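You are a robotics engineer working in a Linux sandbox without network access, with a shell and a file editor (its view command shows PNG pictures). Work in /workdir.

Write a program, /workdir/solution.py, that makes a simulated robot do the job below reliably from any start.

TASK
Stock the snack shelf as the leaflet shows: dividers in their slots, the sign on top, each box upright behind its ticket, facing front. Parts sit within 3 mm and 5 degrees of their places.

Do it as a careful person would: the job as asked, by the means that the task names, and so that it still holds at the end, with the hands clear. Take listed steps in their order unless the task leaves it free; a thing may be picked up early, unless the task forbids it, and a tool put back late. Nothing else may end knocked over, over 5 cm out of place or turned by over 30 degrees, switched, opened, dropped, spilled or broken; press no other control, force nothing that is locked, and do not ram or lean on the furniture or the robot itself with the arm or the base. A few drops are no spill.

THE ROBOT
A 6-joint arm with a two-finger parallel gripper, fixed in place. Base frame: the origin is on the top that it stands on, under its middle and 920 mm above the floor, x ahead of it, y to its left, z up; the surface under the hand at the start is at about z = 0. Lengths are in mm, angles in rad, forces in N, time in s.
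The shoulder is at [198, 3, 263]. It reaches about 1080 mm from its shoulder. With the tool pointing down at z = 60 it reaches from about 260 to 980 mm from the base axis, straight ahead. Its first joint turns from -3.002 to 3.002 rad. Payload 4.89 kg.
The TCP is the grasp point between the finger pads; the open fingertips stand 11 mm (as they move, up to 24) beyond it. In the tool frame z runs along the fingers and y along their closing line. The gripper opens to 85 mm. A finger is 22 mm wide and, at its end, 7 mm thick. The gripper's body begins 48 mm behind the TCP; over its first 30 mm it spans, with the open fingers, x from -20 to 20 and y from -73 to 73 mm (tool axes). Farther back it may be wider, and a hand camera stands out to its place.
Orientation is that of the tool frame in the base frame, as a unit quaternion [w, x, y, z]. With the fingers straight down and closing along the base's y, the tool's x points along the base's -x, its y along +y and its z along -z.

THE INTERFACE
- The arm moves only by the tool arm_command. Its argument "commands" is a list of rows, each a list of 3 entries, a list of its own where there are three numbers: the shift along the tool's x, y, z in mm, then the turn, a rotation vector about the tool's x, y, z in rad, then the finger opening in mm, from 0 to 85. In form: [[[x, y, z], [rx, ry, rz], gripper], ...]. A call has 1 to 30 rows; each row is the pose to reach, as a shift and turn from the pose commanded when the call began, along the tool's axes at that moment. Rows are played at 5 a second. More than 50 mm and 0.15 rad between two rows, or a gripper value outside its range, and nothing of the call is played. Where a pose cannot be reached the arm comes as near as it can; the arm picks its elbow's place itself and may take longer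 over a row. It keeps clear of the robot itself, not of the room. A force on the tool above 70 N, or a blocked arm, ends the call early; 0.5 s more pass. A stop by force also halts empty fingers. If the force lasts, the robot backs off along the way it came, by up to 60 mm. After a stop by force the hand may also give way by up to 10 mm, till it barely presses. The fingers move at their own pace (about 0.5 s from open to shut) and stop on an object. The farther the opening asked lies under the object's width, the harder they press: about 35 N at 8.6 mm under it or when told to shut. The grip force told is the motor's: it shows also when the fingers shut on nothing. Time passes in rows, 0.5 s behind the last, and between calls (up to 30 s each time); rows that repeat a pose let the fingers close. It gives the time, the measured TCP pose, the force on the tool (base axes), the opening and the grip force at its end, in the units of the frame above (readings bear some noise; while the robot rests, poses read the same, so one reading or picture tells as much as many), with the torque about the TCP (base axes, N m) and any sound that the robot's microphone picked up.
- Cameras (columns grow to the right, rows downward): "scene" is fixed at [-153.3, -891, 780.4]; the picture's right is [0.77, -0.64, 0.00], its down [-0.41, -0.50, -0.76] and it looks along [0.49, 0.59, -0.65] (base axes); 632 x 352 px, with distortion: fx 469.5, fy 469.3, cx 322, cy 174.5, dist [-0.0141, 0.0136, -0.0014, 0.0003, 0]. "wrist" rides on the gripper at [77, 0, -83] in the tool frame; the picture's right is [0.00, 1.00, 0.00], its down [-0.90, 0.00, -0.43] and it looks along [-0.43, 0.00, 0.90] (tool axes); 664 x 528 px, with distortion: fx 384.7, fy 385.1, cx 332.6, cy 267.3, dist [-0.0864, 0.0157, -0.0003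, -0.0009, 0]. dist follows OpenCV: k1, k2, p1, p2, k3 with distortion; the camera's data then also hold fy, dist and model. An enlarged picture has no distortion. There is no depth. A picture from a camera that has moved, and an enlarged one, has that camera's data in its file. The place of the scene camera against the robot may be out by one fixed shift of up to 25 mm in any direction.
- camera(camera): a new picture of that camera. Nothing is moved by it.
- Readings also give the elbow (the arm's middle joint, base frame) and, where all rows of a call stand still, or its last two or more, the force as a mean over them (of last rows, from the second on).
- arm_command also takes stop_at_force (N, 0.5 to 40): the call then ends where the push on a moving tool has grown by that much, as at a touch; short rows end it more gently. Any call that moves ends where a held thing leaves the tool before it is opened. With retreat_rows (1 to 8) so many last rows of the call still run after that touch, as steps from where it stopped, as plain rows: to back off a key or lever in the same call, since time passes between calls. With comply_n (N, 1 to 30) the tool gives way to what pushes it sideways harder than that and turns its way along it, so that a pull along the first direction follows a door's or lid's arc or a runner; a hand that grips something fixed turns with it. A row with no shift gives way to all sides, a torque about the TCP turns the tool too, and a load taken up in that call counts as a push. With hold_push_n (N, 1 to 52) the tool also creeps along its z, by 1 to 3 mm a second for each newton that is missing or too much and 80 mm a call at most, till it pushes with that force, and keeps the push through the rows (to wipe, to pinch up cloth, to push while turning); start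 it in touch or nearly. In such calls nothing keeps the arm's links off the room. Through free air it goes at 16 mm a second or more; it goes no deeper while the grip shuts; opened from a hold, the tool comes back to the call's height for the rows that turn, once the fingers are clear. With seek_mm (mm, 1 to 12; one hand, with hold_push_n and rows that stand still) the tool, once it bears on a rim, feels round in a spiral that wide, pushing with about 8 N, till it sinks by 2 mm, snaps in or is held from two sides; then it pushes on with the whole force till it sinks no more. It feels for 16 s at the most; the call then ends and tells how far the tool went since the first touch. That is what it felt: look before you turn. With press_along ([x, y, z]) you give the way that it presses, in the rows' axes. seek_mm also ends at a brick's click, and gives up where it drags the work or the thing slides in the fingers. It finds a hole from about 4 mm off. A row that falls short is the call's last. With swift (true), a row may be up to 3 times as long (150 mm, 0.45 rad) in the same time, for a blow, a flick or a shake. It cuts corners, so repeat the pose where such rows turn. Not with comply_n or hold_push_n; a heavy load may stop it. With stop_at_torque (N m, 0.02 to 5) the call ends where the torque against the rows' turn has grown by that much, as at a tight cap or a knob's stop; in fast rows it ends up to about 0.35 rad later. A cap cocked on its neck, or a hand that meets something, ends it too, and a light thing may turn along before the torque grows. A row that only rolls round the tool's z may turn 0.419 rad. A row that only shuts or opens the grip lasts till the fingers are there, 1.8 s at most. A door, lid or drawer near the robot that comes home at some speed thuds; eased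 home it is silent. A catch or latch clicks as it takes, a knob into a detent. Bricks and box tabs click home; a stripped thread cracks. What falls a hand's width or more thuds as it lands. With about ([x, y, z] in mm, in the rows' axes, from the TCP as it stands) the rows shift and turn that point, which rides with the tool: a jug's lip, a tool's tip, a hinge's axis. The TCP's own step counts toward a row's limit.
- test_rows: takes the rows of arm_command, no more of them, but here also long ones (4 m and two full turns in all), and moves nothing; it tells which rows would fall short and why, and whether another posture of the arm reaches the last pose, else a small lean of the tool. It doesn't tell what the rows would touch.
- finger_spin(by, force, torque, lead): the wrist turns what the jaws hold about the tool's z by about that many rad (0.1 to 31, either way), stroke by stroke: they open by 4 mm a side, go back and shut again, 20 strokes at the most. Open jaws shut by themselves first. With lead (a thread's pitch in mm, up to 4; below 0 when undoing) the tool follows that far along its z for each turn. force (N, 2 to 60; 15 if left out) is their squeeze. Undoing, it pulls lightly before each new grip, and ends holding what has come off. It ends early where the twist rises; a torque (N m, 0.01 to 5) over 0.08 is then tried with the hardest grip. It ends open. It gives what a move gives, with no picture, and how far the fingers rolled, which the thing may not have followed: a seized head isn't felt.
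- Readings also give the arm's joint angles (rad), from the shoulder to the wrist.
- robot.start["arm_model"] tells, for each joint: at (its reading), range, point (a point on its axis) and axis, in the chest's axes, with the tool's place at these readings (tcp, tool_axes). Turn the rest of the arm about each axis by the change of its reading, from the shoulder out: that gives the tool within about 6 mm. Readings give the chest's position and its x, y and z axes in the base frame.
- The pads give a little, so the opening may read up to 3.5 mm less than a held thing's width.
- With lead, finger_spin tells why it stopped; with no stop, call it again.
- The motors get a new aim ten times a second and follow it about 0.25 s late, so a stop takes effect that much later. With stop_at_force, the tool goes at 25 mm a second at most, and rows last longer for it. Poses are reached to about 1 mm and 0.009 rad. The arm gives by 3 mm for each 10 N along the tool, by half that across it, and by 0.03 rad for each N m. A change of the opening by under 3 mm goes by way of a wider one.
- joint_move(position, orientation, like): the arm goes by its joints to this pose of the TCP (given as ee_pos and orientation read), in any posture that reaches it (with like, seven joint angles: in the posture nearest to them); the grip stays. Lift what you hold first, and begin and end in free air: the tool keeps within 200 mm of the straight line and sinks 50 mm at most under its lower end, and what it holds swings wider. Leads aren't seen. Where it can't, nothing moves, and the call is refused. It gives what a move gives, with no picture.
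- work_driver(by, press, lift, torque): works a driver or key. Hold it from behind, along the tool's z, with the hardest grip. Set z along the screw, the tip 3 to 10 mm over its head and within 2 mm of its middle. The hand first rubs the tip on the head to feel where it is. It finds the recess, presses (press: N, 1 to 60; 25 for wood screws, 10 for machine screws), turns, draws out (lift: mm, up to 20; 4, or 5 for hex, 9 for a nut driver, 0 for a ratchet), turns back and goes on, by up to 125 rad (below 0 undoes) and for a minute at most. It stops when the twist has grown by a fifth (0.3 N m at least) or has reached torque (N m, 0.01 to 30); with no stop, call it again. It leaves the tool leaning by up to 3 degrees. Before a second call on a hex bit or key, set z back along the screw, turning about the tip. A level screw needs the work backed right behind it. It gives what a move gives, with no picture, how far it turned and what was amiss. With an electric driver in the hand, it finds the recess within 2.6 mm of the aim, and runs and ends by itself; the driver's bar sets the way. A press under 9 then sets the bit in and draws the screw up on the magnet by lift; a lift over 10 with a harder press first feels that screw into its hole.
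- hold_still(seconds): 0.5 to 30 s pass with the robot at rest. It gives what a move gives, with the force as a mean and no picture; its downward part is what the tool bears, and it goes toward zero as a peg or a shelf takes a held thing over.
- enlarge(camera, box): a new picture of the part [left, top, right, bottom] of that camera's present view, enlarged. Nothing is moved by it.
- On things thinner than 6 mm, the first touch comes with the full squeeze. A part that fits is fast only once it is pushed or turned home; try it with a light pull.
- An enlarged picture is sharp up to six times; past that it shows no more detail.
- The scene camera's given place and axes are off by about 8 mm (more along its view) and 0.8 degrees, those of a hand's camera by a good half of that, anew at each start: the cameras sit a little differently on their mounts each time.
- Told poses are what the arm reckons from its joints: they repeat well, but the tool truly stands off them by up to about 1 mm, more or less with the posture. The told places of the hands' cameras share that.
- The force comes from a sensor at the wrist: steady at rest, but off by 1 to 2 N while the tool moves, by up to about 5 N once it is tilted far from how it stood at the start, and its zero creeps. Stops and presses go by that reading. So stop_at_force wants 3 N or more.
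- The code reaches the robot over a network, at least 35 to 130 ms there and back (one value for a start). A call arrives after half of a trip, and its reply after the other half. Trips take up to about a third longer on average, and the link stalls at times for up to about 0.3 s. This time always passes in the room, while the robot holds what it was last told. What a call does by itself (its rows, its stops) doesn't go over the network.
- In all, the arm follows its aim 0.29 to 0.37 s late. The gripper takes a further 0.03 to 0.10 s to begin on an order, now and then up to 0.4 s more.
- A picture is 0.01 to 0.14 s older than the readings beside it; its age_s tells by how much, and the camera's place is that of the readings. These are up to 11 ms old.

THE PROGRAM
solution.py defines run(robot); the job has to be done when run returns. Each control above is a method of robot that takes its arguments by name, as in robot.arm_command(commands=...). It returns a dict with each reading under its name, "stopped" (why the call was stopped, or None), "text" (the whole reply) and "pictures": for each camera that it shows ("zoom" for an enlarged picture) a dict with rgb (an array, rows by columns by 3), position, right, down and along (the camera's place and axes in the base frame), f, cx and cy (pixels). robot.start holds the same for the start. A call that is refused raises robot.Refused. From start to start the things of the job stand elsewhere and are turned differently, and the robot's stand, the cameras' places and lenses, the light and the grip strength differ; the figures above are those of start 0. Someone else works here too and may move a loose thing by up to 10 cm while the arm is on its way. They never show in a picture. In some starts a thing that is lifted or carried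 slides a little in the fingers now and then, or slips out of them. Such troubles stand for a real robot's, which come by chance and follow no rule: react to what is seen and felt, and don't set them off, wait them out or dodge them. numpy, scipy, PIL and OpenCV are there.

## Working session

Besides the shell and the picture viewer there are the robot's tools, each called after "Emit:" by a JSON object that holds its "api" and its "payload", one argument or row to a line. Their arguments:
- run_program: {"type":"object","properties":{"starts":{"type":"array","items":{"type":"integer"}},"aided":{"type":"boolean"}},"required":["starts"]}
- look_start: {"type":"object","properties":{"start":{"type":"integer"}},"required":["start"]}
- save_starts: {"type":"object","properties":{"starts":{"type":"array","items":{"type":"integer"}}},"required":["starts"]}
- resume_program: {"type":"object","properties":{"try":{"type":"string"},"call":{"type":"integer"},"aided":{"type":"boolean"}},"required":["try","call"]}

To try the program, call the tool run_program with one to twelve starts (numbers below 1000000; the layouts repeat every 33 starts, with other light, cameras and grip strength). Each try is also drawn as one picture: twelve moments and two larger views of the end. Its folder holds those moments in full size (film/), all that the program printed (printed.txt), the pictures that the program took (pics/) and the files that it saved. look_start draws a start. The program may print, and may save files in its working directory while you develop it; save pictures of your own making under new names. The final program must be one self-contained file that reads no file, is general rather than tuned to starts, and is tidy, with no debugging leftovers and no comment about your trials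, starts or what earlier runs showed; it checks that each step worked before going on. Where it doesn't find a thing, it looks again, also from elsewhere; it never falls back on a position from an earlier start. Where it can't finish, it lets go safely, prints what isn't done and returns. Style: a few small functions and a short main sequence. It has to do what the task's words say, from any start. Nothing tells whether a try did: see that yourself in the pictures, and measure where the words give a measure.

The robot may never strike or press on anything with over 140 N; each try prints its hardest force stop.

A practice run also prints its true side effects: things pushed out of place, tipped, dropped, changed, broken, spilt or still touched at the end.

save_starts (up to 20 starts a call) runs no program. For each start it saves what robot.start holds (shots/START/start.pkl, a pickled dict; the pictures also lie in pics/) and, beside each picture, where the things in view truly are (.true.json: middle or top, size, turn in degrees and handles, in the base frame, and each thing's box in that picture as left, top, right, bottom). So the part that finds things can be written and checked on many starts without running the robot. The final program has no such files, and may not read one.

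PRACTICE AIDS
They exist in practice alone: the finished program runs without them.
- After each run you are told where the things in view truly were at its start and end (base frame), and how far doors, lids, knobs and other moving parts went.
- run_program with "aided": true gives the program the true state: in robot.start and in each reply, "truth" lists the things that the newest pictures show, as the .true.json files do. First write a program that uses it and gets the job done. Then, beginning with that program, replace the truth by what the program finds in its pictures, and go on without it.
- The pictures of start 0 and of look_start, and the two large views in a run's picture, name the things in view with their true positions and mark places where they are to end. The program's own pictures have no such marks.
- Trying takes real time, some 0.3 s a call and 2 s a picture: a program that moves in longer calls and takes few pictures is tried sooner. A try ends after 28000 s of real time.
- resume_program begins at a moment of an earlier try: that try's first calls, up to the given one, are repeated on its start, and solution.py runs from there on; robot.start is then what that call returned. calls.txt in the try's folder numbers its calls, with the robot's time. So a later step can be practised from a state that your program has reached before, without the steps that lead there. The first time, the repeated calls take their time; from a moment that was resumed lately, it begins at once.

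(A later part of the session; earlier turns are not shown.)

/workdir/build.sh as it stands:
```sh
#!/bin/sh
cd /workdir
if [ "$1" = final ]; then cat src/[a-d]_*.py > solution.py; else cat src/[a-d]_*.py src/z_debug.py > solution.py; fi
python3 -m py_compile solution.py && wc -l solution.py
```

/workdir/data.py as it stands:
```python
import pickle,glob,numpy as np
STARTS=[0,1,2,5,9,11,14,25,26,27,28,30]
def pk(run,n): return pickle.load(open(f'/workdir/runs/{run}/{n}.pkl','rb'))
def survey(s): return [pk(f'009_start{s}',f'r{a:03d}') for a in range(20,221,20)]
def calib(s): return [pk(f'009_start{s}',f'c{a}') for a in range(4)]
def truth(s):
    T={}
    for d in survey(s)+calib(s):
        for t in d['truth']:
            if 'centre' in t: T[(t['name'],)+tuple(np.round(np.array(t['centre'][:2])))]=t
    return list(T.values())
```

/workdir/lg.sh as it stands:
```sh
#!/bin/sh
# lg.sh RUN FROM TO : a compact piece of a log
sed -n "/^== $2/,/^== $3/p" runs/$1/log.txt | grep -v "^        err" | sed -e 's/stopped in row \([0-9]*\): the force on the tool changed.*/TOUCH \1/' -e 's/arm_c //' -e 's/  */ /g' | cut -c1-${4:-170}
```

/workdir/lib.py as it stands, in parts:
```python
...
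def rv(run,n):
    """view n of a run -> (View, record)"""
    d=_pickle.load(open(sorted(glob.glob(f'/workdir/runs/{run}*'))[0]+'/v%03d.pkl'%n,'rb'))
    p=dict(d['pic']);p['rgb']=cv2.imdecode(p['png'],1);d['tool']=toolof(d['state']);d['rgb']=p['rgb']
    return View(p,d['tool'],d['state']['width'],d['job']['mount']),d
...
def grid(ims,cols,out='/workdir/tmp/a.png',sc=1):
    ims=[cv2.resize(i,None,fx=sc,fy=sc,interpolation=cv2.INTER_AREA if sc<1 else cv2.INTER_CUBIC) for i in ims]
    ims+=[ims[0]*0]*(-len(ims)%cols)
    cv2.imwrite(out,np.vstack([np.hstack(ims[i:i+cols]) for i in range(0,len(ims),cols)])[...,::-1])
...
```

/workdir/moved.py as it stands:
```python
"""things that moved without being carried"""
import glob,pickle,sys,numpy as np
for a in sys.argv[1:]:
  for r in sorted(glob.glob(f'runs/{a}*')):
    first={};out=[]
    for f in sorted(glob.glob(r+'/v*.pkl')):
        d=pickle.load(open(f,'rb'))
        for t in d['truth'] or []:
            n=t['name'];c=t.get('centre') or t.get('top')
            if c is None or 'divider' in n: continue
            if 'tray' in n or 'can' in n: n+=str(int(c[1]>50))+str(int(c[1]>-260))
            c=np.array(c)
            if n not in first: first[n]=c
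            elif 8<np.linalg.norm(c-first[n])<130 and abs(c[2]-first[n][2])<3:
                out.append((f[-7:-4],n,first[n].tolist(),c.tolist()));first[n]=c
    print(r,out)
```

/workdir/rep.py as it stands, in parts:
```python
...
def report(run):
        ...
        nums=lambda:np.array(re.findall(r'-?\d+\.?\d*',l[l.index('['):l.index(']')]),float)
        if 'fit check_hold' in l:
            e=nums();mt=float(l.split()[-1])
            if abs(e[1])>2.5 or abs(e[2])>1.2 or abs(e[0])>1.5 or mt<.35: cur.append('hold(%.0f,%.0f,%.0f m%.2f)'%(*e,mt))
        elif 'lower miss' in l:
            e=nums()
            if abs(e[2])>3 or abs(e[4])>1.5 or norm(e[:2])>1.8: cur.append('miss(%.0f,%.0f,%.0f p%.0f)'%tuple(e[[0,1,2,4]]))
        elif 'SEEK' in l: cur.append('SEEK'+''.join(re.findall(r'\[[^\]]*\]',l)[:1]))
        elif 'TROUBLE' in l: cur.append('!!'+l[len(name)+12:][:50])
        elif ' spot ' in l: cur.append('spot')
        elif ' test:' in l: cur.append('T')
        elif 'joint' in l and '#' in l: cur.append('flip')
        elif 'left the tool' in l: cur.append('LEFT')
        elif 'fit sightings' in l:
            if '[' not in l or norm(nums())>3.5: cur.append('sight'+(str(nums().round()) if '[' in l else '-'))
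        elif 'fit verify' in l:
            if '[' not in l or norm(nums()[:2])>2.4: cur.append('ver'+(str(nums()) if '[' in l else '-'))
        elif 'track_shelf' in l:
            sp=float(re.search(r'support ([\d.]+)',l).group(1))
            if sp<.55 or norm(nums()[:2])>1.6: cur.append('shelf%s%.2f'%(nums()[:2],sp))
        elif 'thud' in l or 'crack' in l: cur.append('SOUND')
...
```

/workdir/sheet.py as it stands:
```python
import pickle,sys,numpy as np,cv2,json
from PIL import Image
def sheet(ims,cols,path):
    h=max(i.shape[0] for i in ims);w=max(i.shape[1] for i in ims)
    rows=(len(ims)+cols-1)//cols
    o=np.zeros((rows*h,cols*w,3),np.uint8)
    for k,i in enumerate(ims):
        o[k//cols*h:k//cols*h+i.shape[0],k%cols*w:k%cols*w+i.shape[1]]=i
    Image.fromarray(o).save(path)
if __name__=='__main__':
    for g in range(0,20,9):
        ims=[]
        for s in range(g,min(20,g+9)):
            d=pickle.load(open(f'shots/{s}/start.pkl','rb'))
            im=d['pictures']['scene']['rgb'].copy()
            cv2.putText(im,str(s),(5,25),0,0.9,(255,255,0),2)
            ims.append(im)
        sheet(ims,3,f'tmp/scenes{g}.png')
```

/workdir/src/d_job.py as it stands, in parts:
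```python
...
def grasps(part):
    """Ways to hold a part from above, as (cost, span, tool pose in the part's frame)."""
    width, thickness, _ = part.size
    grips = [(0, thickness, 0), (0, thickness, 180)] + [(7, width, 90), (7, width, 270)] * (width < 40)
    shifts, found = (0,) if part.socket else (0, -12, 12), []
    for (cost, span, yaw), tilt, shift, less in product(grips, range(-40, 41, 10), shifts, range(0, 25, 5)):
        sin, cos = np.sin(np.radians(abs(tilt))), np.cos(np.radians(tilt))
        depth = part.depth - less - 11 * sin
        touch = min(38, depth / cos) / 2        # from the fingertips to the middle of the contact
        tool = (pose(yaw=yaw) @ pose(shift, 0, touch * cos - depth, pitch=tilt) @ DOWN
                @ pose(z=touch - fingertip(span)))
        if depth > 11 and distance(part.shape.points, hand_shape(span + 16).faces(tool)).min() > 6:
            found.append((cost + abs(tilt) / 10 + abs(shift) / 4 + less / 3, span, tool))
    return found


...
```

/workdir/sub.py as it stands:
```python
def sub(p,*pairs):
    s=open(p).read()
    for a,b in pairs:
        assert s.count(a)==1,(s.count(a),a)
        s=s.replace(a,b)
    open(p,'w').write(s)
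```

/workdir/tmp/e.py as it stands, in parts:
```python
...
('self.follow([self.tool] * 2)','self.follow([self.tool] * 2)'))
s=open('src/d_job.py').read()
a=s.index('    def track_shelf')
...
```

```bash
cd /workdir && python3 - <<'E'
from sub import sub
sub('src/d_job.py',('''            found.append((cost + abs(tilt) / 10 + abs(shift) / 4 + less / 3, span, tool))
''','''            shallow = less / 3 + max(0, 28 - depth) ** 2 / 14
            found.append((cost + abs(tilt) / 10 + abs(shift) / 4 + shallow, span, tool))
'''),('range(0, 25, 5)','range(0, 25, 4)'),('(7, width, 90), (7, width, 270)','(4, width, 90), (4, width, 270)'))
E
(OMP_NUM_THREADS=1 timeout 500 python3 sim.py "[5,0,1,2,9,14]" & OMP_NUM_THREADS=1 timeout 500 python3 sim.py "[25,11,28,26,27,30]"; wait)
```

```text
5 (369,-13) bac:d28 bac:d28 bac:d32 bac:d28 fro:d30t10 fro:d18t10 fro:Fd28 fro:d32 sig:d46 pre:d32 waf:d28l9 coc:d36l9 oat:d28l9 che:d40 gum:Fd40l7 min:Fd40l7 tof:Fd40l7 fig:Fd40l7 alm:Fd40l7
25 (321,-168) bac:d28 bac:d24 bac:Fd28 bac:Fd28 fro:Fd28 fro:Fd32 fro:Fd32 fro:d22t30 sig:d46 pre:d40 waf:d28l9 coc:d36l9 oat:d33t40l5 che:d40 gum:Fd18t10l5(6s) min:Fd40l7 tof:Fd40l7 fig:d40l7 alm:d40l7
0 (328,-171) bac:Wd20 bac:d28 bac:d28 bac:d20t20 fro:Fd28 fro:Fd24 fro:Fd28 fro:d24 sig:d46 pre:d40 waf:d28l9 coc:d36l9 oat:d33t40l5 che:d40 gum:d40l7 min:d40l7 tof:d40l7 fig:d40l7 alm:d40l7
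11 (339,25) bac:d20t20 bac:d28 bac:d28 bac:d28 fro:Fd28 fro:Fd32 fro:Fd32 fro:Fd32 sig:d46 pre:d40 waf:d28l9 coc:d36l9 oat:d33t40l5 che:d40 gum:Fd40l7 min:Fd40l7 tof:Fd40l7 fig:Fd40l7 alm:Fd40l7
1 (278,184) bac:d28 bac:d20t20 bac:d28 bac:d32 fro:Fd28 fro:Fd32 fro:Fd28 fro:Fd32 sig:d46 pre:d40 waf:d28l9 coc:d36l9 oat:d33t40l5 che:d40 gum:Fd40l7 min:Fd30t10l7 tof:Fd40l7 fig:Fd40l7 alm:Fd40l7
28 (340,26) bac:d20t20 bac:d28 bac:d28 bac:d32 fro:Fd32 fro:Fd28 fro:Fd28 fro:Fd32 sig:d46 pre:d40 waf:d28l9 coc:d36l9(4s) oat:d33t40l5 che:d40 gum:Fd40l7 min:Fd36l7 tof:Fd40l7 fig:Fd40l7 alm:Fd40l7
2 (358,44) bac:d20t20 bac:d28 bac:d32 bac:d32 fro:d28 fro:d30t10 fro:Fd28 fro:Fd32 sig:d46 pre:d36 waf:d28l9 coc:d36l9 oat:d33t40l5 che:d40 gum:d40l7 min:d32t20l7 tof:Fd40l7 fig:Fd40l7 alm:Fd40l7
26 (288,182) bac:d20 bac:d28 bac:d28 bac:d24 fro:d30t10 fro:Fd28 fro:Fd32 fro:Fd32 sig:d46 pre:d40 waf:d28l9 coc:d36l9 oat:d33t40l5 che:d40 gum:Fd40l7 min:Fd40l7 tof:Fd40l7 fig:Fd40l7 alm:Fd40l7
9 (391,33) bac:d28 bac:d28 bac:d24t20 bac:d32 fro:d28 fro:d24 fro:d30t10 fro:d32 sig:d46 pre:d40 waf:d28l9 coc:d36l9 oat:d33t40l5 che:d40 gum:d40l7(4s) min:d38t10l7 tof:Fd40l7 fig:Fd40l7 alm:Fd40l7
27 (350,-26) bac:d28 bac:d28 bac:d28 bac:d28 fro:d30t10 fro:Fd28 fro:Fd28 fro:Fd32 sig:d46 pre:d38t10 waf:d28l9 coc:d36l9 oat:d33t40l5 che:d40 gum:Fd40l7 min:Fd38t10l7 tof:Fd40l7 fig:Fd40l7 alm:Fd40l7
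14 (346,27) bac:d28 bac:d28 bac:d28 bac:d32 fro:d18t10 fro:Fd32 fro:unseen fro:unseen sig:d46 pre:d40 waf:d28l9 coc:d36l9 oat:d33t40l5 che:d40 gum:Fd40l7 min:Fd40l7 tof:Fd40l7 fig:Fd40l7 alm:Fd40l7
30 (386,32) bac:d28 bac:d28 bac:d21t40 bac:d32 fro:d28 fro:d30t10 fro:d30t10 fro:unseen sig:d46 pre:d40 waf:d28l9 coc:d36l9 oat:d28l9 che:d40 gum:d40l7 min:d38t10l7 tof:Fd40l7 fig:Fd40l7 alm:Fd40l7
```

```bash
cd /workdir && python3 - <<'E'
from sub import sub
sub('src/d_job.py',('abs(tilt) / 10 + abs(shift)','abs(tilt / 10) ** 1.5 + abs(shift)'))
sub('rep.py',("        elif 'TROUBLE' in l:","        elif 'TUG' in l: cur.append('tug'+l.split()[-1][0])\n        elif 'TROUBLE' in l:"),
("        elif ' test:' in l: cur.append('T')","        elif ' test:' in l:\n            if cur[-1][0]=='T' and cur[-1][1:].isdigit(): cur[-1]='T%d'%(int(cur[-1][1:])+1)\n            else: cur.append('T1')"))
E
./build.sh
```

```text
1132 solution.py
```

Emit:
{"api": "run_program", "payload": {
  "starts": [0,25,12,1],
  "aided": true
}}

```text
start 0: the program ran to its end; ended at 924 s after 548 calls; force stops 0; side effects: none; picture: runs/020_start0/film.png
truly, at the start (base frame, mm): stepped snack shelf middle [328.0, -171.0, 56.0], turned 86.0 degrees; gummy box middle [300.0, 230.0, 34.0], turned -20.0 degrees; shelf divider middle [296.0, 189.0, 30.0], turned -96.0 degrees; mint box middle [362.0, 131.0, 39.0], turned -95.0 degrees; shelf divider middle [293.0, 159.0, 30.0], turned -96.0 degrees; toffee box middle [434.0, 124.0, 37.0], turned -94.0 degrees; shelf divider middle [288.0, -512.0, 30.0], turned -91.0 degrees; fig roll box middle [361.0, -463.0, 41.0], turned -94.0 degrees; shelf divider middle [289.0, -482.0, 30.0], turned -91.0 degrees; almond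 box middle [359.0, -577.0, 38.0], turned -90.0 degrees; pretzel box middle [445.0, 238.0, 54.0], turned -97.0 degrees; shelf divider middle [290.0, 130.0, 30.0], turned -96.0 degrees; wafer box middle [373.0, 245.0, 52.0], turned -99.0 degrees; shelf divider middle [287.0, 100.0, 30.0], turned -96.0 degrees; cocoa box middle [431.0, -578.0, 56.0], turned -89.0 degrees; shelf divider middle [290.0, -452.0, 30.0], turned -91.0 degrees
truly, at the end (base frame, mm): stepped snack shelf middle [328.0, -171.0, 56.0], turned 86.0 degrees; toffee box middle [382.0, -189.0, 55.0], turned 86.0 degrees; fig roll box middle [359.0, -463.0, 41.0], turned -99.0 degrees; wafer box middle [302.0, -236.0, 126.0], turned 86.0 degrees; shelf divider middle [373.0, -312.0, 34.0], turned -94.0 degrees; cocoa box middle [307.0, -159.0, 130.0], turned 86.0 degrees; oat box middle [312.0, -87.0, 124.0], turned 86.0 degrees; shortbread box middle [183.0, -675.0, 38.0], turned -87.0 degrees; sponge middle [170.0, -495.0, 16.0]; can of soup middle [78.0, -790.0, 55.0], turned -70.0 degrees; stock tray middle [355.0, -520.0, 8.0], turned -91.0 degrees; camera power switch middle [266.0, -882.0, 33.0], turned to -8.0 degrees (shut 8.0, open -8.0); raisin box middle [-53.0, -788.0, 68.0], turned 0.0 degrees; can of vegetables middle [120.0, -925.0, 41.0], turned -90.0 degrees; can of tuna middle [167.0, -345.0, 19.0], turned -90.0 degrees; rice cake box middle [-35.0, -916.0, 85.0], turned -96.0 degrees
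truly, parts that move: camera power switch turns from 8 (shut) to -8 (open) degrees: -8 at the start, -8 to -8 on the way, -8 at the end
gummies: the grasp missed
fig rolls: the grasp missed
almonds: stopped in row 25: the held thing left the tool; the commanded pose is now the measured one
gummies: the grasp missed
fig rolls: the grasp missed
almonds: stopped in row 13: the force on the tool changed by as much as was asked; the commanded pose now lies on the row's line, as far along as the tool got
gummies: the grasp missed
fig rolls: the grasp missed
almonds: stopped in row 13: the force on the tool changed by as much as was asked; the commanded pose now lies on the row's line, as far along as the tool got
Not done: ['gummies', 'fig rolls', 'almonds']

start 25: the program ran to its end; ended at 923 s after 658 calls; force stops 0; side effects: none; picture: runs/020_start25/film.png
truly, at the start (base frame, mm): stepped snack shelf middle [322.0, -167.0, 56.0], turned -89.0 degrees; gummy box middle [299.0, 257.0, 34.0], turned -148.0 degrees; shelf divider middle [302.0, 206.0, 30.0], turned -96.0 degrees; mint box middle [368.0, 147.0, 39.0], turned -95.0 degrees; shelf divider middle [299.0, 176.0, 30.0], turned -96.0 degrees; toffee box middle [440.0, 140.0, 37.0], turned -94.0 degrees; shelf divider middle [282.0, -542.0, 30.0], turned -92.0 degrees; fig roll box middle [356.0, -494.0, 41.0], turned -95.0 degrees; shelf divider middle [283.0, -512.0, 30.0], turned -92.0 degrees; almond box middle [351.0, -608.0, 38.0], turned -91.0 degrees; pretzel box middle [466.0, 234.0, 54.0], turned -104.0 degrees; shelf divider middle [296.0, 146.0, 30.0], turned -96.0 degrees; wafer box middle [380.0, 261.0, 52.0], turned -99.0 degrees; shelf divider middle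 [292.0, 116.0, 30.0], turned -96.0 degrees; cocoa box middle [423.0, -611.0, 56.0], turned -90.0 degrees; shelf divider middle [284.0, -482.0, 30.0], turned -92.0 degrees
truly, at the end (base frame, mm): stepped snack shelf middle [321.0, -167.0, 56.0], turned -89.0 degrees; mint box middle [266.0, -73.0, 57.0], turned -89.0 degrees; fig roll box middle [352.0, -494.0, 41.0], turned -97.0 degrees; almond box middle [268.0, -329.0, 56.0], turned -89.0 degrees; pretzel box middle [340.0, -16.0, 128.0], turned -89.0 degrees; wafer box middle [341.0, -101.0, 126.0], turned -89.0 degrees; cocoa box middle [343.0, -178.0, 130.0], turned -90.0 degrees; oat box middle [343.0, -249.0, 124.0], turned -90.0 degrees; cheese bite box middle [343.0, -325.0, 128.0], turned -89.0 degrees; header sign middle [390.0, -167.0, 159.0], turned -89.0 degrees; stock tray middle [346.0, -551.0, 8.0], turned -93.0 degrees; sponge middle [170.0, -495.0, 16.0]; snack shelf leaflet middle [579.0, -546.0, 133.0], turned -90.0 degrees; can of tuna middle [167.0, -345.0, 19.0], turned -90.0 degrees; shortbread box middle [183.0, -675.0, 38.0], turned -87.0 degrees; snack bar middle [150.0, -150.0, 11.0], turned -85.0 degrees
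gummies: the grasp missed
fig rolls: the grasp missed
gummies: the grasp missed
fig rolls: the grasp missed
gummies: the grasp missed
fig rolls: the grasp missed
Not done: ['gummies', 'fig rolls']

start 12: the program ran to its end; ended at 850 s after 492 calls; force stops 0; side effects: none; picture: runs/020_start12/film.png
truly, at the start (base frame, mm): stepped snack shelf middle [340.0, 30.0, 56.0], turned -90.0 degrees; gummy box middle [275.0, 466.0, 34.0], turned -9.0 degrees; shelf divider middle [251.0, 407.0, 30.0], turned -99.0 degrees; mint box middle [313.0, 345.0, 39.0], turned -98.0 degrees; shelf divider middle [246.0, 377.0, 30.0], turned -99.0 degrees; toffee box middle [384.0, 333.0, 37.0], turned -97.0 degrees; shelf divider middle [291.0, -307.0, 30.0], turned -89.0 degrees; fig roll box middle [363.0, -255.0, 41.0], turned -92.0 degrees; shelf divider middle [291.0, -277.0, 30.0], turned -89.0 degrees; almond box middle [364.0, -369.0, 38.0], turned -88.0 degrees; pretzel box middle [403.0, 446.0, 54.0], turned -100.0 degrees; shelf divider middle [241.0, 348.0, 30.0], turned -99.0 degrees; wafer box middle [332.0, 457.0, 52.0], turned -102.0 degrees; shelf divider middle [236.0, 318.0, 30.0], turned -99.0 degrees; cocoa box middle [436.0, -368.0, 56.0], turned -87.0 degrees; shelf divider middle [291.0, -247.0, 30.0], turned -89.0 degrees
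truly, at the end (base frame, mm): stepped snack shelf middle [340.0, 30.0, 56.0], turned -90.0 degrees; shelf divider middle [359.0, -84.0, 90.0], turned -90.0 degrees; mint box middle [286.0, 125.0, 57.0], turned -91.0 degrees; shelf divider middle [286.0, 168.0, 34.0], turned -90.0 degrees; toffee box middle [284.0, 45.0, 55.0], turned -90.0 degrees; shelf divider middle [283.0, -90.0, 34.0], turned 90.0 degrees; fig roll box middle [359.0, -257.0, 41.0], turned -97.0 degrees; shelf divider middle [285.0, 6.0, 34.0], turned 90.0 degrees; almond box middle [284.0, -130.0, 56.0], turned -91.0 degrees; pretzel box middle [361.0, 181.0, 128.0], turned -91.0 degrees; shelf divider middle [361.0, 59.0, 90.0], turned -90.0 degrees; wafer box middle [360.0, 96.0, 126.0], turned -91.0 degrees; cocoa box middle [360.0, 18.0, 130.0], turned -91.0 degrees; shelf divider middle [359.0, -22.0, 90.0], turned 90.0 degrees; oat box middle [360.0, -54.0, 124.0], turned -91.0 degrees; cheese bite box middle [357.0, -128.0, 128.0], turned -90.0 degrees
gummies: the grasp missed
fig rolls: the grasp missed
gummies: the grasp missed
fig rolls: the grasp missed
gummies: the grasp missed
fig rolls: the grasp missed
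Not done: ['gummies', 'fig rolls']

start 1: the program ran to its end; ended at 1086 s after 784 calls; force stops 0; side effects: none; picture: runs/020_start1/film.png
truly, at the start (base frame, mm): stepped snack shelf middle [277.0, 185.0, 56.0], turned -49.0 degrees; gummy box middle [-52.0, 458.0, 34.0], turned -40.0 degrees; shelf divider middle [3.0, 409.0, 30.0], turned -42.0 degrees; mint box middle [89.0, 428.0, 39.0], turned -41.0 degrees; shelf divider middle [25.0, 389.0, 30.0], turned -42.0 degrees; toffee box middle [129.0, 480.0, 37.0], turned -123.0 degrees; shelf divider middle [502.0, -96.0, 30.0], turned -43.0 degrees; fig roll box middle [513.0, -8.0, 41.0], turned -46.0 degrees; shelf divider middle [480.0, -76.0, 30.0], turned -43.0 degrees; almond box middle [597.0, -85.0, 38.0], turned -42.0 degrees; pretzel box middle [69.0, 557.0, 54.0], turned 150.0 degrees; shelf divider middle [48.0, 368.0, 30.0], turned -42.0 degrees; wafer box middle [-2.0, 493.0, 52.0], turned -71.0 degrees; shelf divider middle [70.0, 348.0, 30.0], turned -42.0 degrees; cocoa box middle [646.0, -32.0, 56.0], turned -41.0 degrees; shelf divider middle [458.0, -55.0, 30.0], turned -43.0 degrees
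truly, at the end (base frame, mm): stepped snack shelf middle [277.0, 185.0, 56.0], turned -49.0 degrees; mint box middle [173.0, 221.0, 57.0], turned -49.0 degrees; toffee box middle [227.0, 160.0, 55.0], turned -49.0 degrees; fig roll box middle [512.0, -11.0, 41.0], turned -50.0 degrees; shelf divider middle [225.0, 277.0, 90.0], turned 131.0 degrees; almond box middle [341.0, 27.0, 56.0], turned -50.0 degrees; pretzel box middle [193.0, 313.0, 128.0], turned -49.0 degrees; shelf divider middle [251.0, 132.0, 34.0], turned 131.0 degrees; cocoa box middle [301.0, 191.0, 130.0], turned -49.0 degrees; oat box middle [347.0, 136.0, 124.0], turned -49.0 degrees; cheese bite box middle [396.0, 78.0, 128.0], turned -49.0 degrees; header sign middle [330.0, 230.0, 159.0], turned -49.0 degrees; stock tray middle [553.0, -51.0, 8.0], turned -42.0 degrees; sponge middle [400.0, -159.0, 16.0]; snack shelf leaflet middle [746.0, 81.0, 133.0], turned -45.0 degrees; can of tuna middle [291.0, -55.0, 19.0], turned -45.0 degrees
wafers: there is no way to take it
wafers: there is no way to take it
wafers: there is no way to take it
gummies: the grasp missed
fig rolls: the grasp missed
gummies: the grasp missed
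fig rolls: the grasp missed
gummies: the grasp missed
fig rolls: the grasp missed
Not done: ['wafers', 'gummies', 'fig rolls']
```

```bash
cd /workdir && python3 rep.py 020 | cut -c1-1400; ./lg.sh 020_start0 almonds END | head -42; ./lg.sh 020_start0 gummies mints | head -14
```

```text
020_start0 | bd2 v19 sight[ 1.  0. -8.] sight- spot hold(0,0,0 m0.00) hold(0,0,0 m0.00) tugF SEEK[-0.7, -0.1, -13.7] | sign v60 miss(-0,0,3 p-0) ver[-0.   3.   0.1] | wafers flip hold(-0,-3,0 m0.61) | oats v80 hold(0,-7,0 m0.72) | gummie v90 !!the grasp missed | fig ro v101 !!the grasp missed | almond v102 LEFT !!stopped in row 25: the held thing left the tool; t | gummie v104 !!the grasp missed | fig ro v105 !!the grasp missed | almond v106 spot !!stopped in row 13: the force on the tool changed b | gummie v116 !!the grasp missed | fig ro v117 !!the grasp missed | almond v118 sight[  -2.   -0. -180.] sight[   0.   -0. -180.] !!stopped in row 13: the force on the tool changed b | ['END real 1603 cpu 80'] 
   unseen ['back divider 2', 'sign', 'oats', 'cheese bites'] off: [('gummies', [567.9, 111.9, -18.6], -107, 0), ('fig rolls', [-360.6, 3.0, -18.6], 175, 0), ('almonds', [-139.8, -72.9, -41.6], -77, 90)]
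   boxes mean [-0.09  0.72 -0.62] sd [0.28 0.72 0.  ]
020_start1 | bd3 v24 tugF SEEK[0.3, 2.2, -25.7] ver[-4.9 -0.3  0.3] | bd4 v29 tugF SEEK[0.5, 1.8, 0.0] miss(2,2,-2 p0) | fd1 flip tugF SEEK[-0.6, 1.4, 0.0] miss(1,2,0 p0) | sign flip ver[-3.5 -0.5  0.1] | pretze T2 hold(2,-0,-0 m0.60) | wafers T95 !!there is no way to take it | cheese v74 hold(-2,-1,1 m0.65) | wafers T95 !!there is no way to take it | wafers T95 !!there is no way to take it | gummie v79 !!the grasp missed | fig ro v90 !!the grasp missed | gummie flip !!the grasp missed | fig ro flip !!the grasp missed | gummie flip !!the grasp missed | fig ro flip !!the grasp missed | ['END real 2146 cpu 271'] 
   unseen ['back divider 3', 'sign', 'oats', 'cheese bites'] off: [('wafers', [-349.1, -32.1, -73.8], -22, 0), ('gummies', [-252.6, -17.7, -17.8], 9, 0), ('fig rolls', [229.0, 107.3, -17.8], 1, 0)]
   boxes mean [-0.64  0.55  0.16] sd [0.66 0.97 0.  ]
020_start12 | bd1 flip hold(0,-6,-0 m0.73) | fd3 v44 sight[-1.  5.  2.] | fd4 v49 sight[-2.  4.  1.] | sign flip tugF SEEK[1.1, 0.0, -0.3] tugT miss(-0,2,8 p-0) ver[-0.1  3.2 -0. ] | wafers T4 hold(-1,-10,0 m0.63) | oats v74 sight[-4. -1. -1.] | gummie flip !!the grasp missed | fig ro v95 !!the grasp missed | almond v96 sight[3. 1. 1.] | gummie v101 !!the grasp missed | fig ro v102 !!the grasp missed | gummie v103 !!the grasp missed | fig ro v104 !!the grasp missed | ['END real 1471 cpu 76'] 
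   unseen ['back divider 1', 'sign', 'oats', 'cheese bites'] off: [('gummies', [-266.5, -14.0, -17.8], 81, 0), ('toffee', [-2.6, -0.7, 0.2], 0, 0), ('fig rolls', [213.2, 77.7, -17.8], -5, 0)]
   boxes mean [-1.74  0.15  0.16] sd [0.5  0.49 0.  ]
020_start25 | bd1 v14 tugF SEEK[1.6, 1.3, 0.0] miss(2,1,-2 p0) | bd3 v24 hold(-0,-3,0 m0.80) tugF SEEK[1.3, 0.3, -25.9] | bd4 v29 hold(-0,-3,0 m0.79) tugF SEEK[1.8, 1.0, 0.1] miss(3,1,-3 p1) | fd2 v39 miss(1,-0,4 p-0) | sign flip tugF SEEK[0.0, 2.6, -26.0] miss(-2,1,-0 p-0) ver[ 0.6 -3.6  0.1] | pretze v59 sight[-3. -3.  1.] hold(2,1,-0 m0.69) hold(0,-3,0 m0.67) | gummie flip T16 !!the grasp missed | mints T61 flip T2 flip T26 flip T2 flip T2 | fig ro flip !!the grasp missed | gummie flip T14 !!the grasp missed | fig ro flip !!the grasp missed | gummie flip T14 !!the grasp missed | fig ro flip !!the grasp missed | ['END real 1690 cpu 89'] 
   unseen ['back divider 1', 'sign', 'oats', 'cheese bites'] off: [('gummies', [-257.0, 32.1, -17.8], -57, 0), ('fig rolls', [254.8, 84.2, -17.8], -6, 0)]
   boxes mean [-0.08  0.41  0.24] sd [0.5  0.59 0.  ]
== almonds (358.9 -576.3 72.0 | -90.6) real 1305 cpu 69
 plan flip False cost 4.2 span 30 lean 7 tilt 0 tip [ 0. 0. -40.] at (358.9 -576.3 72.0 | -90.6)
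 #449 n=25 t=769 [359.8, -566.6, 144.4] F [-0.4, 1.0, 0.0] w 60.4 0.0 
 #450 n=3 t=770 [358.7, -576.9, 146.4] F [-0.4, 0.8, -0.4] w 60.4 0.2 
 #451 view 102
 fit sightings [0.9 0.3 0.2] [0.8 0.3 0.2] [ 0.9 0.3 -179.8] [0.86, 0.99, 0.51]
 #452 n=2 t=772 [359.4, -577.4, 146.0] F [-0.8, 0.3, -0.4] w 44.4 0.1 
 #453 n=20 t=777 [359.5, -576.7, 55.8] F [-0.1, 0.6, 0.6] w 44.4 0.0 
 #454 n=3 t=778 [359.4, -576.7, 55.9] F [0.3, 0.2, 1.2] w 28.4 11.5 
 #455 n=5 t=780 [359.3, -576.8, 81.2] F [-0.7, 0.1, -1.0] w 28.4 11.1 
 #456 view 103
 held truth - belief [-0.3 0.2 -0.5] -90.0 0
 TRUTH almond box [359.0, -577.0, 38.0] -90.0 -> [359.0, -577.0, 63.0] -90.0 0
 fit check_hold [-1.2 1.7 0. ] match 0.62
 #458 n=25 t=786 [457.5, -148.2, 192.1] F [0.2, 0.2, 0.6] w 24.8 0.2 stopped in row 25: the held thing left the tool; the commanded pose is now the measured one heard: th
!! TROUBLE almonds stopped in row 25: the held thing left the tool; the commanded pose is now the measured one
 #459 n=3 t=788 [457.7, -149.8, 192.3] F [-0.8, 0.6, -0.2] w 34.8 0.1 
 #460 n=7 t=790 [457.5, -149.7, 252.3] F [-0.6, 0.2, -0.3] w 34.8 0.1 
== gummies (299.3 230.3 64.4 | -20.7) real 1348 cpu 70
 plan flip False cost 5.9 span 30 lean 7 tilt 0 tip [ 0. 0. -40.] at (299.3 230.3 64.4 | -20.7)
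 #463 n=13 t=794 [299.7, 230.6, 144.2] F [-0.3, 0.0, 0.8] w 60.8 0.0 
 #464 view 104
 TRUTH almond box [359.0, -577.0, 63.0] -90.0 -> [457.0, -160.0, 15.0] 9.0 90
 fit sightings [-0. 0.4 0.1] [-0. 0.4 0. ] [ 1.4 -11.7 -171.8] [0.68, 0.88, 0.58]
 #465 n=2 t=796 [299.8, 230.5, 144.1] F [-0.5, -0.1, 0.5] w 44.8 0.0 
 #466 n=21 t=801 [299.1, 230.2, 47.6] F [-0.7, 0.0, 0.6] w 44.8 0.1 
 #467 n=3 t=802 [299.0, 230.2, 47.7] F [-1.2, -0.2, 0.4] w 24.0 5.9 
!! TROUBLE gummies the grasp missed
 #468 n=3 t=804 [299.1, 230.2, 47.7] F [-0.8, 0.5, 0.6] w 34.4 0.1 
 #469 n=7 t=806 [299.0, 230.3, 108.3] F [-0.2, 0.2, 0.1] w 34.4 0.0 
== fig rolls (360.8 -462.3 78.6 | -95.8) real 1373 cpu 71
 plan flip False cost 3.8 span 30 lean 7 tilt 0 tip [ -0. 0. -40.] at (360.8 -462.3 78.6 | -95.8)
 #472 n=25 t=812 [362.6, -462.3, 146.6] F [0.1, 0.5, 0.0] w 60.4 0.1 
 #473 view 105
 fit sightings [-0.2 -0.8 -1.9] [-0.2 -0.8 -1.9] [ 0.2 0.7 178.9] [0.81, 0.86, 0.53]
 #474 n=2 t=814 [360.7, -461.4, 146.9] F [-0.3, -0.1, 0.1] w 44.4 0.0 
 #475 n=18 t=818 [360.0, -461.8, 61.2] F [-1.0, 0.2, 0.8] w 44.4 0.1 
 #476 n=3 t=820 [360.0, -461.9, 61.5] F [-0.7, 0.0, 1.7] w 25.2 5.3 
!! TROUBLE fig rolls the grasp missed
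 #477 n=3 t=822 [360.0, -461.9, 61.5] F [-0.3, -0.2, 0.5] w 34.8 0.1 
 #478 n=7 t=824 [359.8, -461.7, 121.3] F [-0.2, 0.2, 0.0] w 34.8 0.0 
== almonds None real 1403 cpu 72
== gummies (299.0 230.3 64.3 | -20.7) real 1122 cpu 62
 plan flip False cost 5.9 span 30 lean 7 tilt 0 tip [ 0. 0. -40.] at (299.0 230.3 64.3 | -20.7)
 #388 n=12 t=659 [299.7, 230.6, 146.1] F [0.0, -0.5, 0.4] w 60.0 0.0 
 #389 view 90
 fit sightings [0.2 0.1 0.1] [0.2 0.1 0.1] [ 2.4 -11.9 -171.4] [0.67, 0.88, 0.52]
 #390 n=2 t=660 [299.7, 230.5, 146.1] F [-0.4, -0.4, 0.1] w 44.0 0.1 
 #391 n=21 t=665 [299.4, 230.3, 47.6] F [-0.2, 0.2, 0.6] w 44.0 0.0 
 #392 n=3 t=667 [299.4, 230.3, 47.8] F [-0.1, 0.1, 1.0] w 24.0 5.8 
!! TROUBLE gummies the grasp missed
 #393 n=3 t=668 [299.4, 230.3, 47.8] F [0.1, 0.3, 0.1] w 33.6 0.1 
 #394 n=7 t=671 [299.1, 229.9, 107.6] F [-0.4, 0.0, 0.2] w 33.6 0.0 
== mints (361.6 131.3 74.2 | -94.7) real 1148 cpu 63
== gummies (299.3 230.3 64.4 | -20.7) real 1348 cpu 70
 plan flip False cost 5.9 span 30 lean 7 tilt 0 tip [ 0. 0. -40.] at (299.3 230.3 64.4 | -20.7)
```

```bash
cd /workdir; ./lg.sh 020_start1 "back divider 4" "front divider 1" 150 | tail -22; ./lg.sh 020_start1 "wafers" "cocoa" 150 | head -4;  ./lg.sh 020_start12 "sign" "pretz" 150 | tail -24; python3 moved.py 020
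```

```text
 fit check_hold [ 0.3 -0.3 0. ] match 0.64
 #130 n=25 t=223 [391.0, 83.8, 204.5] F [-0.5, 0.2, -0.5] w 4.0 23.7 
 #131 n=7 t=225 [366.1, 110.6, 169.5] F [-0.8, 0.3, -0.4] w 4.0 23.1 
 #132 view 32
 held truth - belief [-0.5 -1. 0.3] 131.0 1
 fit check_hold [-0.1 -1.3 0. ] match 0.78
 fit track_shelf [ 0.1 -0.2 -0. 0. 0. 0. ] support 0.74 (277.4 184.2 0.1 | -49.3)
 #133 n=8 t=228 [367.3, 110.5, 143.8] F [-0.8, 0.3, -0.2] w 4.0 23.2 
 #134 n=20 t=231 [367.1, 111.4, 120.7] F [-0.2, 0.6, -0.3] w 4.0 23.4 TOUCH 13
 #135 n=2 t=232 [367.2, 111.0, 122.3] F [2.5, 3.6, -1.7] w 4.0 22.8 
 #136 n=9 t=234 [364.1, 115.1, 122.5] F [2.9, 1.5, -0.9] w 4.0 23.1 
 #137 n=2 t=235 [366.2, 111.9, 122.7] F [1.8, 4.2, -0.3] w 4.0 23.1 
 TUG False
 SEEK the tool went since the first touch: [0.5, 1.8, 0.0]
 #138 n=10 t=243 [367.3, 113.4, 108.4] F [0.3, -0.7, 0.1] w 4.0 22.9 stopped in row 10: it sank and bears again, or is held from two sides; the comman
 lower miss [ 2.1 1.7 -1.8 -0.8 0.2 0.2] True
 #139 n=3 t=245 [367.4, 113.4, 108.3] F [-0.5, 0.0, -0.5] w 10.0 0.1 
 #140 n=6 t=247 [367.0, 113.4, 163.3] F [-0.8, 0.5, -0.5] w 10.0 0.1 
 #142 n=2 t=248 [367.1, 111.3, 183.1] F [-0.6, 0.2, -0.1] w 60.0 0.1 
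 #143 view 33
 fit verify [ 0.9 -0.1 -0.4] [-0. -0.1 -0.3] [0.9, 0.83, 0.0]
== front divider 1 (26.1 387.8 55.9 | -132.0) real 439 cpu 40
== wafers (-1.4 491.2 100.0 | -71.8) real 855 cpu 51
 #296 test: would fall short: row 9, 10, 11, 12, 13 (row 9: the arm would meet the robot's body; short by 46.0 m
 #297 test: would fall short: row 8, 9, 10, 11, 12 (row 8: the arm would meet the robot's body; short by 46.0 mm
 #298 test: would fall short: row 8, 9, 10, 11, 12 (row 8: the arm would meet the robot's body; short by 43.0 mm
 #242 n=5 t=402 [453.2, 379.7, 152.8] F [0.3, -0.2, -2.1] w 4.0 20.0 
 #243 view 56
 #245 n=14 t=406 [409.3, 27.9, 273.2] F [0.1, -0.4, -1.9] w 4.0 20.5 
 #246 view 57
 fit track_shelf [-0.1 0.1 0.2 -0. -0. -0.1] support 0.79 (339.6 28.5 -0.2 | -90.5)
 #247 n=6 t=408 [409.0, 28.3, 255.4] F [-0.5, -1.1, -0.3] w 4.0 20.0 
 #248 n=25 t=410 [408.7, 28.1, 243.1] F [-0.1, -0.9, -1.0] w 4.0 20.1 TOUCH 9
 #249 n=2 t=411 [408.7, 28.0, 244.0] F [0.0, -2.0, -0.7] w 4.0 20.2 
 #250 n=9 t=414 [413.7, 27.9, 245.3] F [-0.9, -0.3, -1.7] w 4.0 20.0 
 #251 n=2 t=415 [409.1, 29.0, 244.5] F [0.1, -0.9, -1.1] w 4.0 20.2 
 TUG False
 SEEK the tool went since the first touch: [1.1, 0.0, -0.3]
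 #252 n=10 t=434 [410.8, 28.7, 216.7] F [-0.7, -3.9, 6.3] w 4.0 20.3 
 #253 n=2 t=435 [410.8, 29.5, 216.8] F [-0.8, -3.2, 2.3] w 4.0 20.1 
 #254 n=9 t=437 [412.3, 29.0, 217.0] F [-2.0, -1.0, 0.1] w 4.0 20.9 TOUCH 8
 #255 n=2 t=438 [410.7, 28.7, 217.6] F [-2.3, -0.1, -2.0] w 4.0 20.4 
 TUG True
 lower miss [-0.3 1.8 8.3 -0.1 -0.2 -0.5] True
 #256 n=3 t=440 [411.0, 28.5, 217.9] F [-0.6, -1.0, -0.7] w 13.9 0.1 
 #257 n=6 t=442 [410.6, 28.6, 273.3] F [-0.9, -0.6, -1.1] w 13.9 0.1 
 #259 n=3 t=443 [409.1, 27.3, 329.3] F [-0.5, -1.0, -0.7] w 60.8 0.0 
 #260 view 58
 fit verify [-0.1 3.2 -0. ] [11.1 3.1 0.1] [0.86, 0.96, 0.0]
== pretzels (402.4 445.2 104.1 | -101.2) real 721 cpu 47
runs/020_start0 []
runs/020_start1 []
runs/020_start12 []
runs/020_start25 []
```

```bash
cd /workdir && python3 - <<'E'
from lib import *
ims=[rv(r,n)[1]['rgb'][::-1,::-1].copy() for r,n in (('020_start0',14),('020_start0',15),('020_start0',16),('020_start0',19),('020_start0',20),('020_start0',106))]
grid(ims,3,sc=0.8)
E
./lg.sh 020_start0 "back divider 1" "back divider 3" 150 | grep -v "^ #[0-9]* n="
```

```text
== back divider 1 (290.1 -451.5 56.0 | 178.5) real 126 cpu 36
 plan flip False cost 4.2 span 4 lean 0 tilt 0 tip [ 0. 0. -28.] at (290.1 -451.5 56.0 | 178.5)
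 #43 view 14
 #46 view 15
 fit sightings [0.5 0.1 0.7] [0.5 0.1 0.7] [0.6, 0.63, 0.0]
 #51 view 16
 held truth - belief [ 0.7 0. -0.1] -90.0 0
 fit check_hold [ 0. -0.3 0. ] match 0.76
 #54 view 17
 held truth - belief [1. 0.2 1. ] -94.0 0
 fit check_hold [ 0. -0.3 0. ] match 0.80
 fit track_shelf [-0.1 -0.5 -0.1 -0. -0. -0. ] support 0.83 (328.3 -170.7 0.9 | 85.9)
 lower miss [ 0.3 0.3 -1.7 -0.5 -0. 0. ] True
 #61 view 18
 fit verify [-0.9 0. 0.3] [-0.9 0. 0.3] [0.86, 0.84, 0.0]
== back divider 2 (290.3 -421.5 56.0 | 177.8) real 191 cpu 37
 plan flip False cost 16.8 span 34 lean 0 tilt 0 tip [ -0. -0. -20.] at (290.3 -421.5 56.0 | 177.8)
 #66 view 19
 #69 view 20
 fit sightings [ 1. 0.4 -8.5] [ 1. 0.4 -8.5] [0.48, 0.47, 0.0]
 plan flip False cost 16.7 span 34 lean 0 tilt 0 tip [ -0. -0. -20.] at (289.1 -421.7 56.1 | 169.3)
 #73 view 21
 #76 view 22
 fit sightings
 #79 view 23
 #82 view 24
 spot back divider 2(288.9 -422.1 56.0 | -1.7)
 plan flip False cost 16.7 span 34 lean 0 tilt 0 tip [ -0. -0. -20.] at (288.9 -422.1 56.0 | -1.7)
 #86 view 25
 #89 view 26
 fit sightings [1. 1.3 2.4] [1. 1.3 2.5] [0.62, 0.37, 0.0]
 #94 view 27
 fit check_hold [0. 0. 0.] match 0.00
 #98 view 28
 fit check_hold [0. 0. 0.] match 0.00
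 fit track_shelf [-0.1 0.4 -0.1 0. 0. -0.1] support 0.81 (328.0 -170.8 0.8 | 85.9)
 TUG False
 SEEK the tool went since the first touch: [-0.7, -0.1, -13.7]
 lower miss [ 0.1 0.3 -0.8 0.7 0.1 2.2] True
 #109 view 29
 fit verify [ 0.5 1. -0.3] [ 0.4 1. -0.3] [0.56, 0.56, 0.0]
== back divider 3 (289.8 -481.4 56.0 | 179.2) real 298 cpu 40
```

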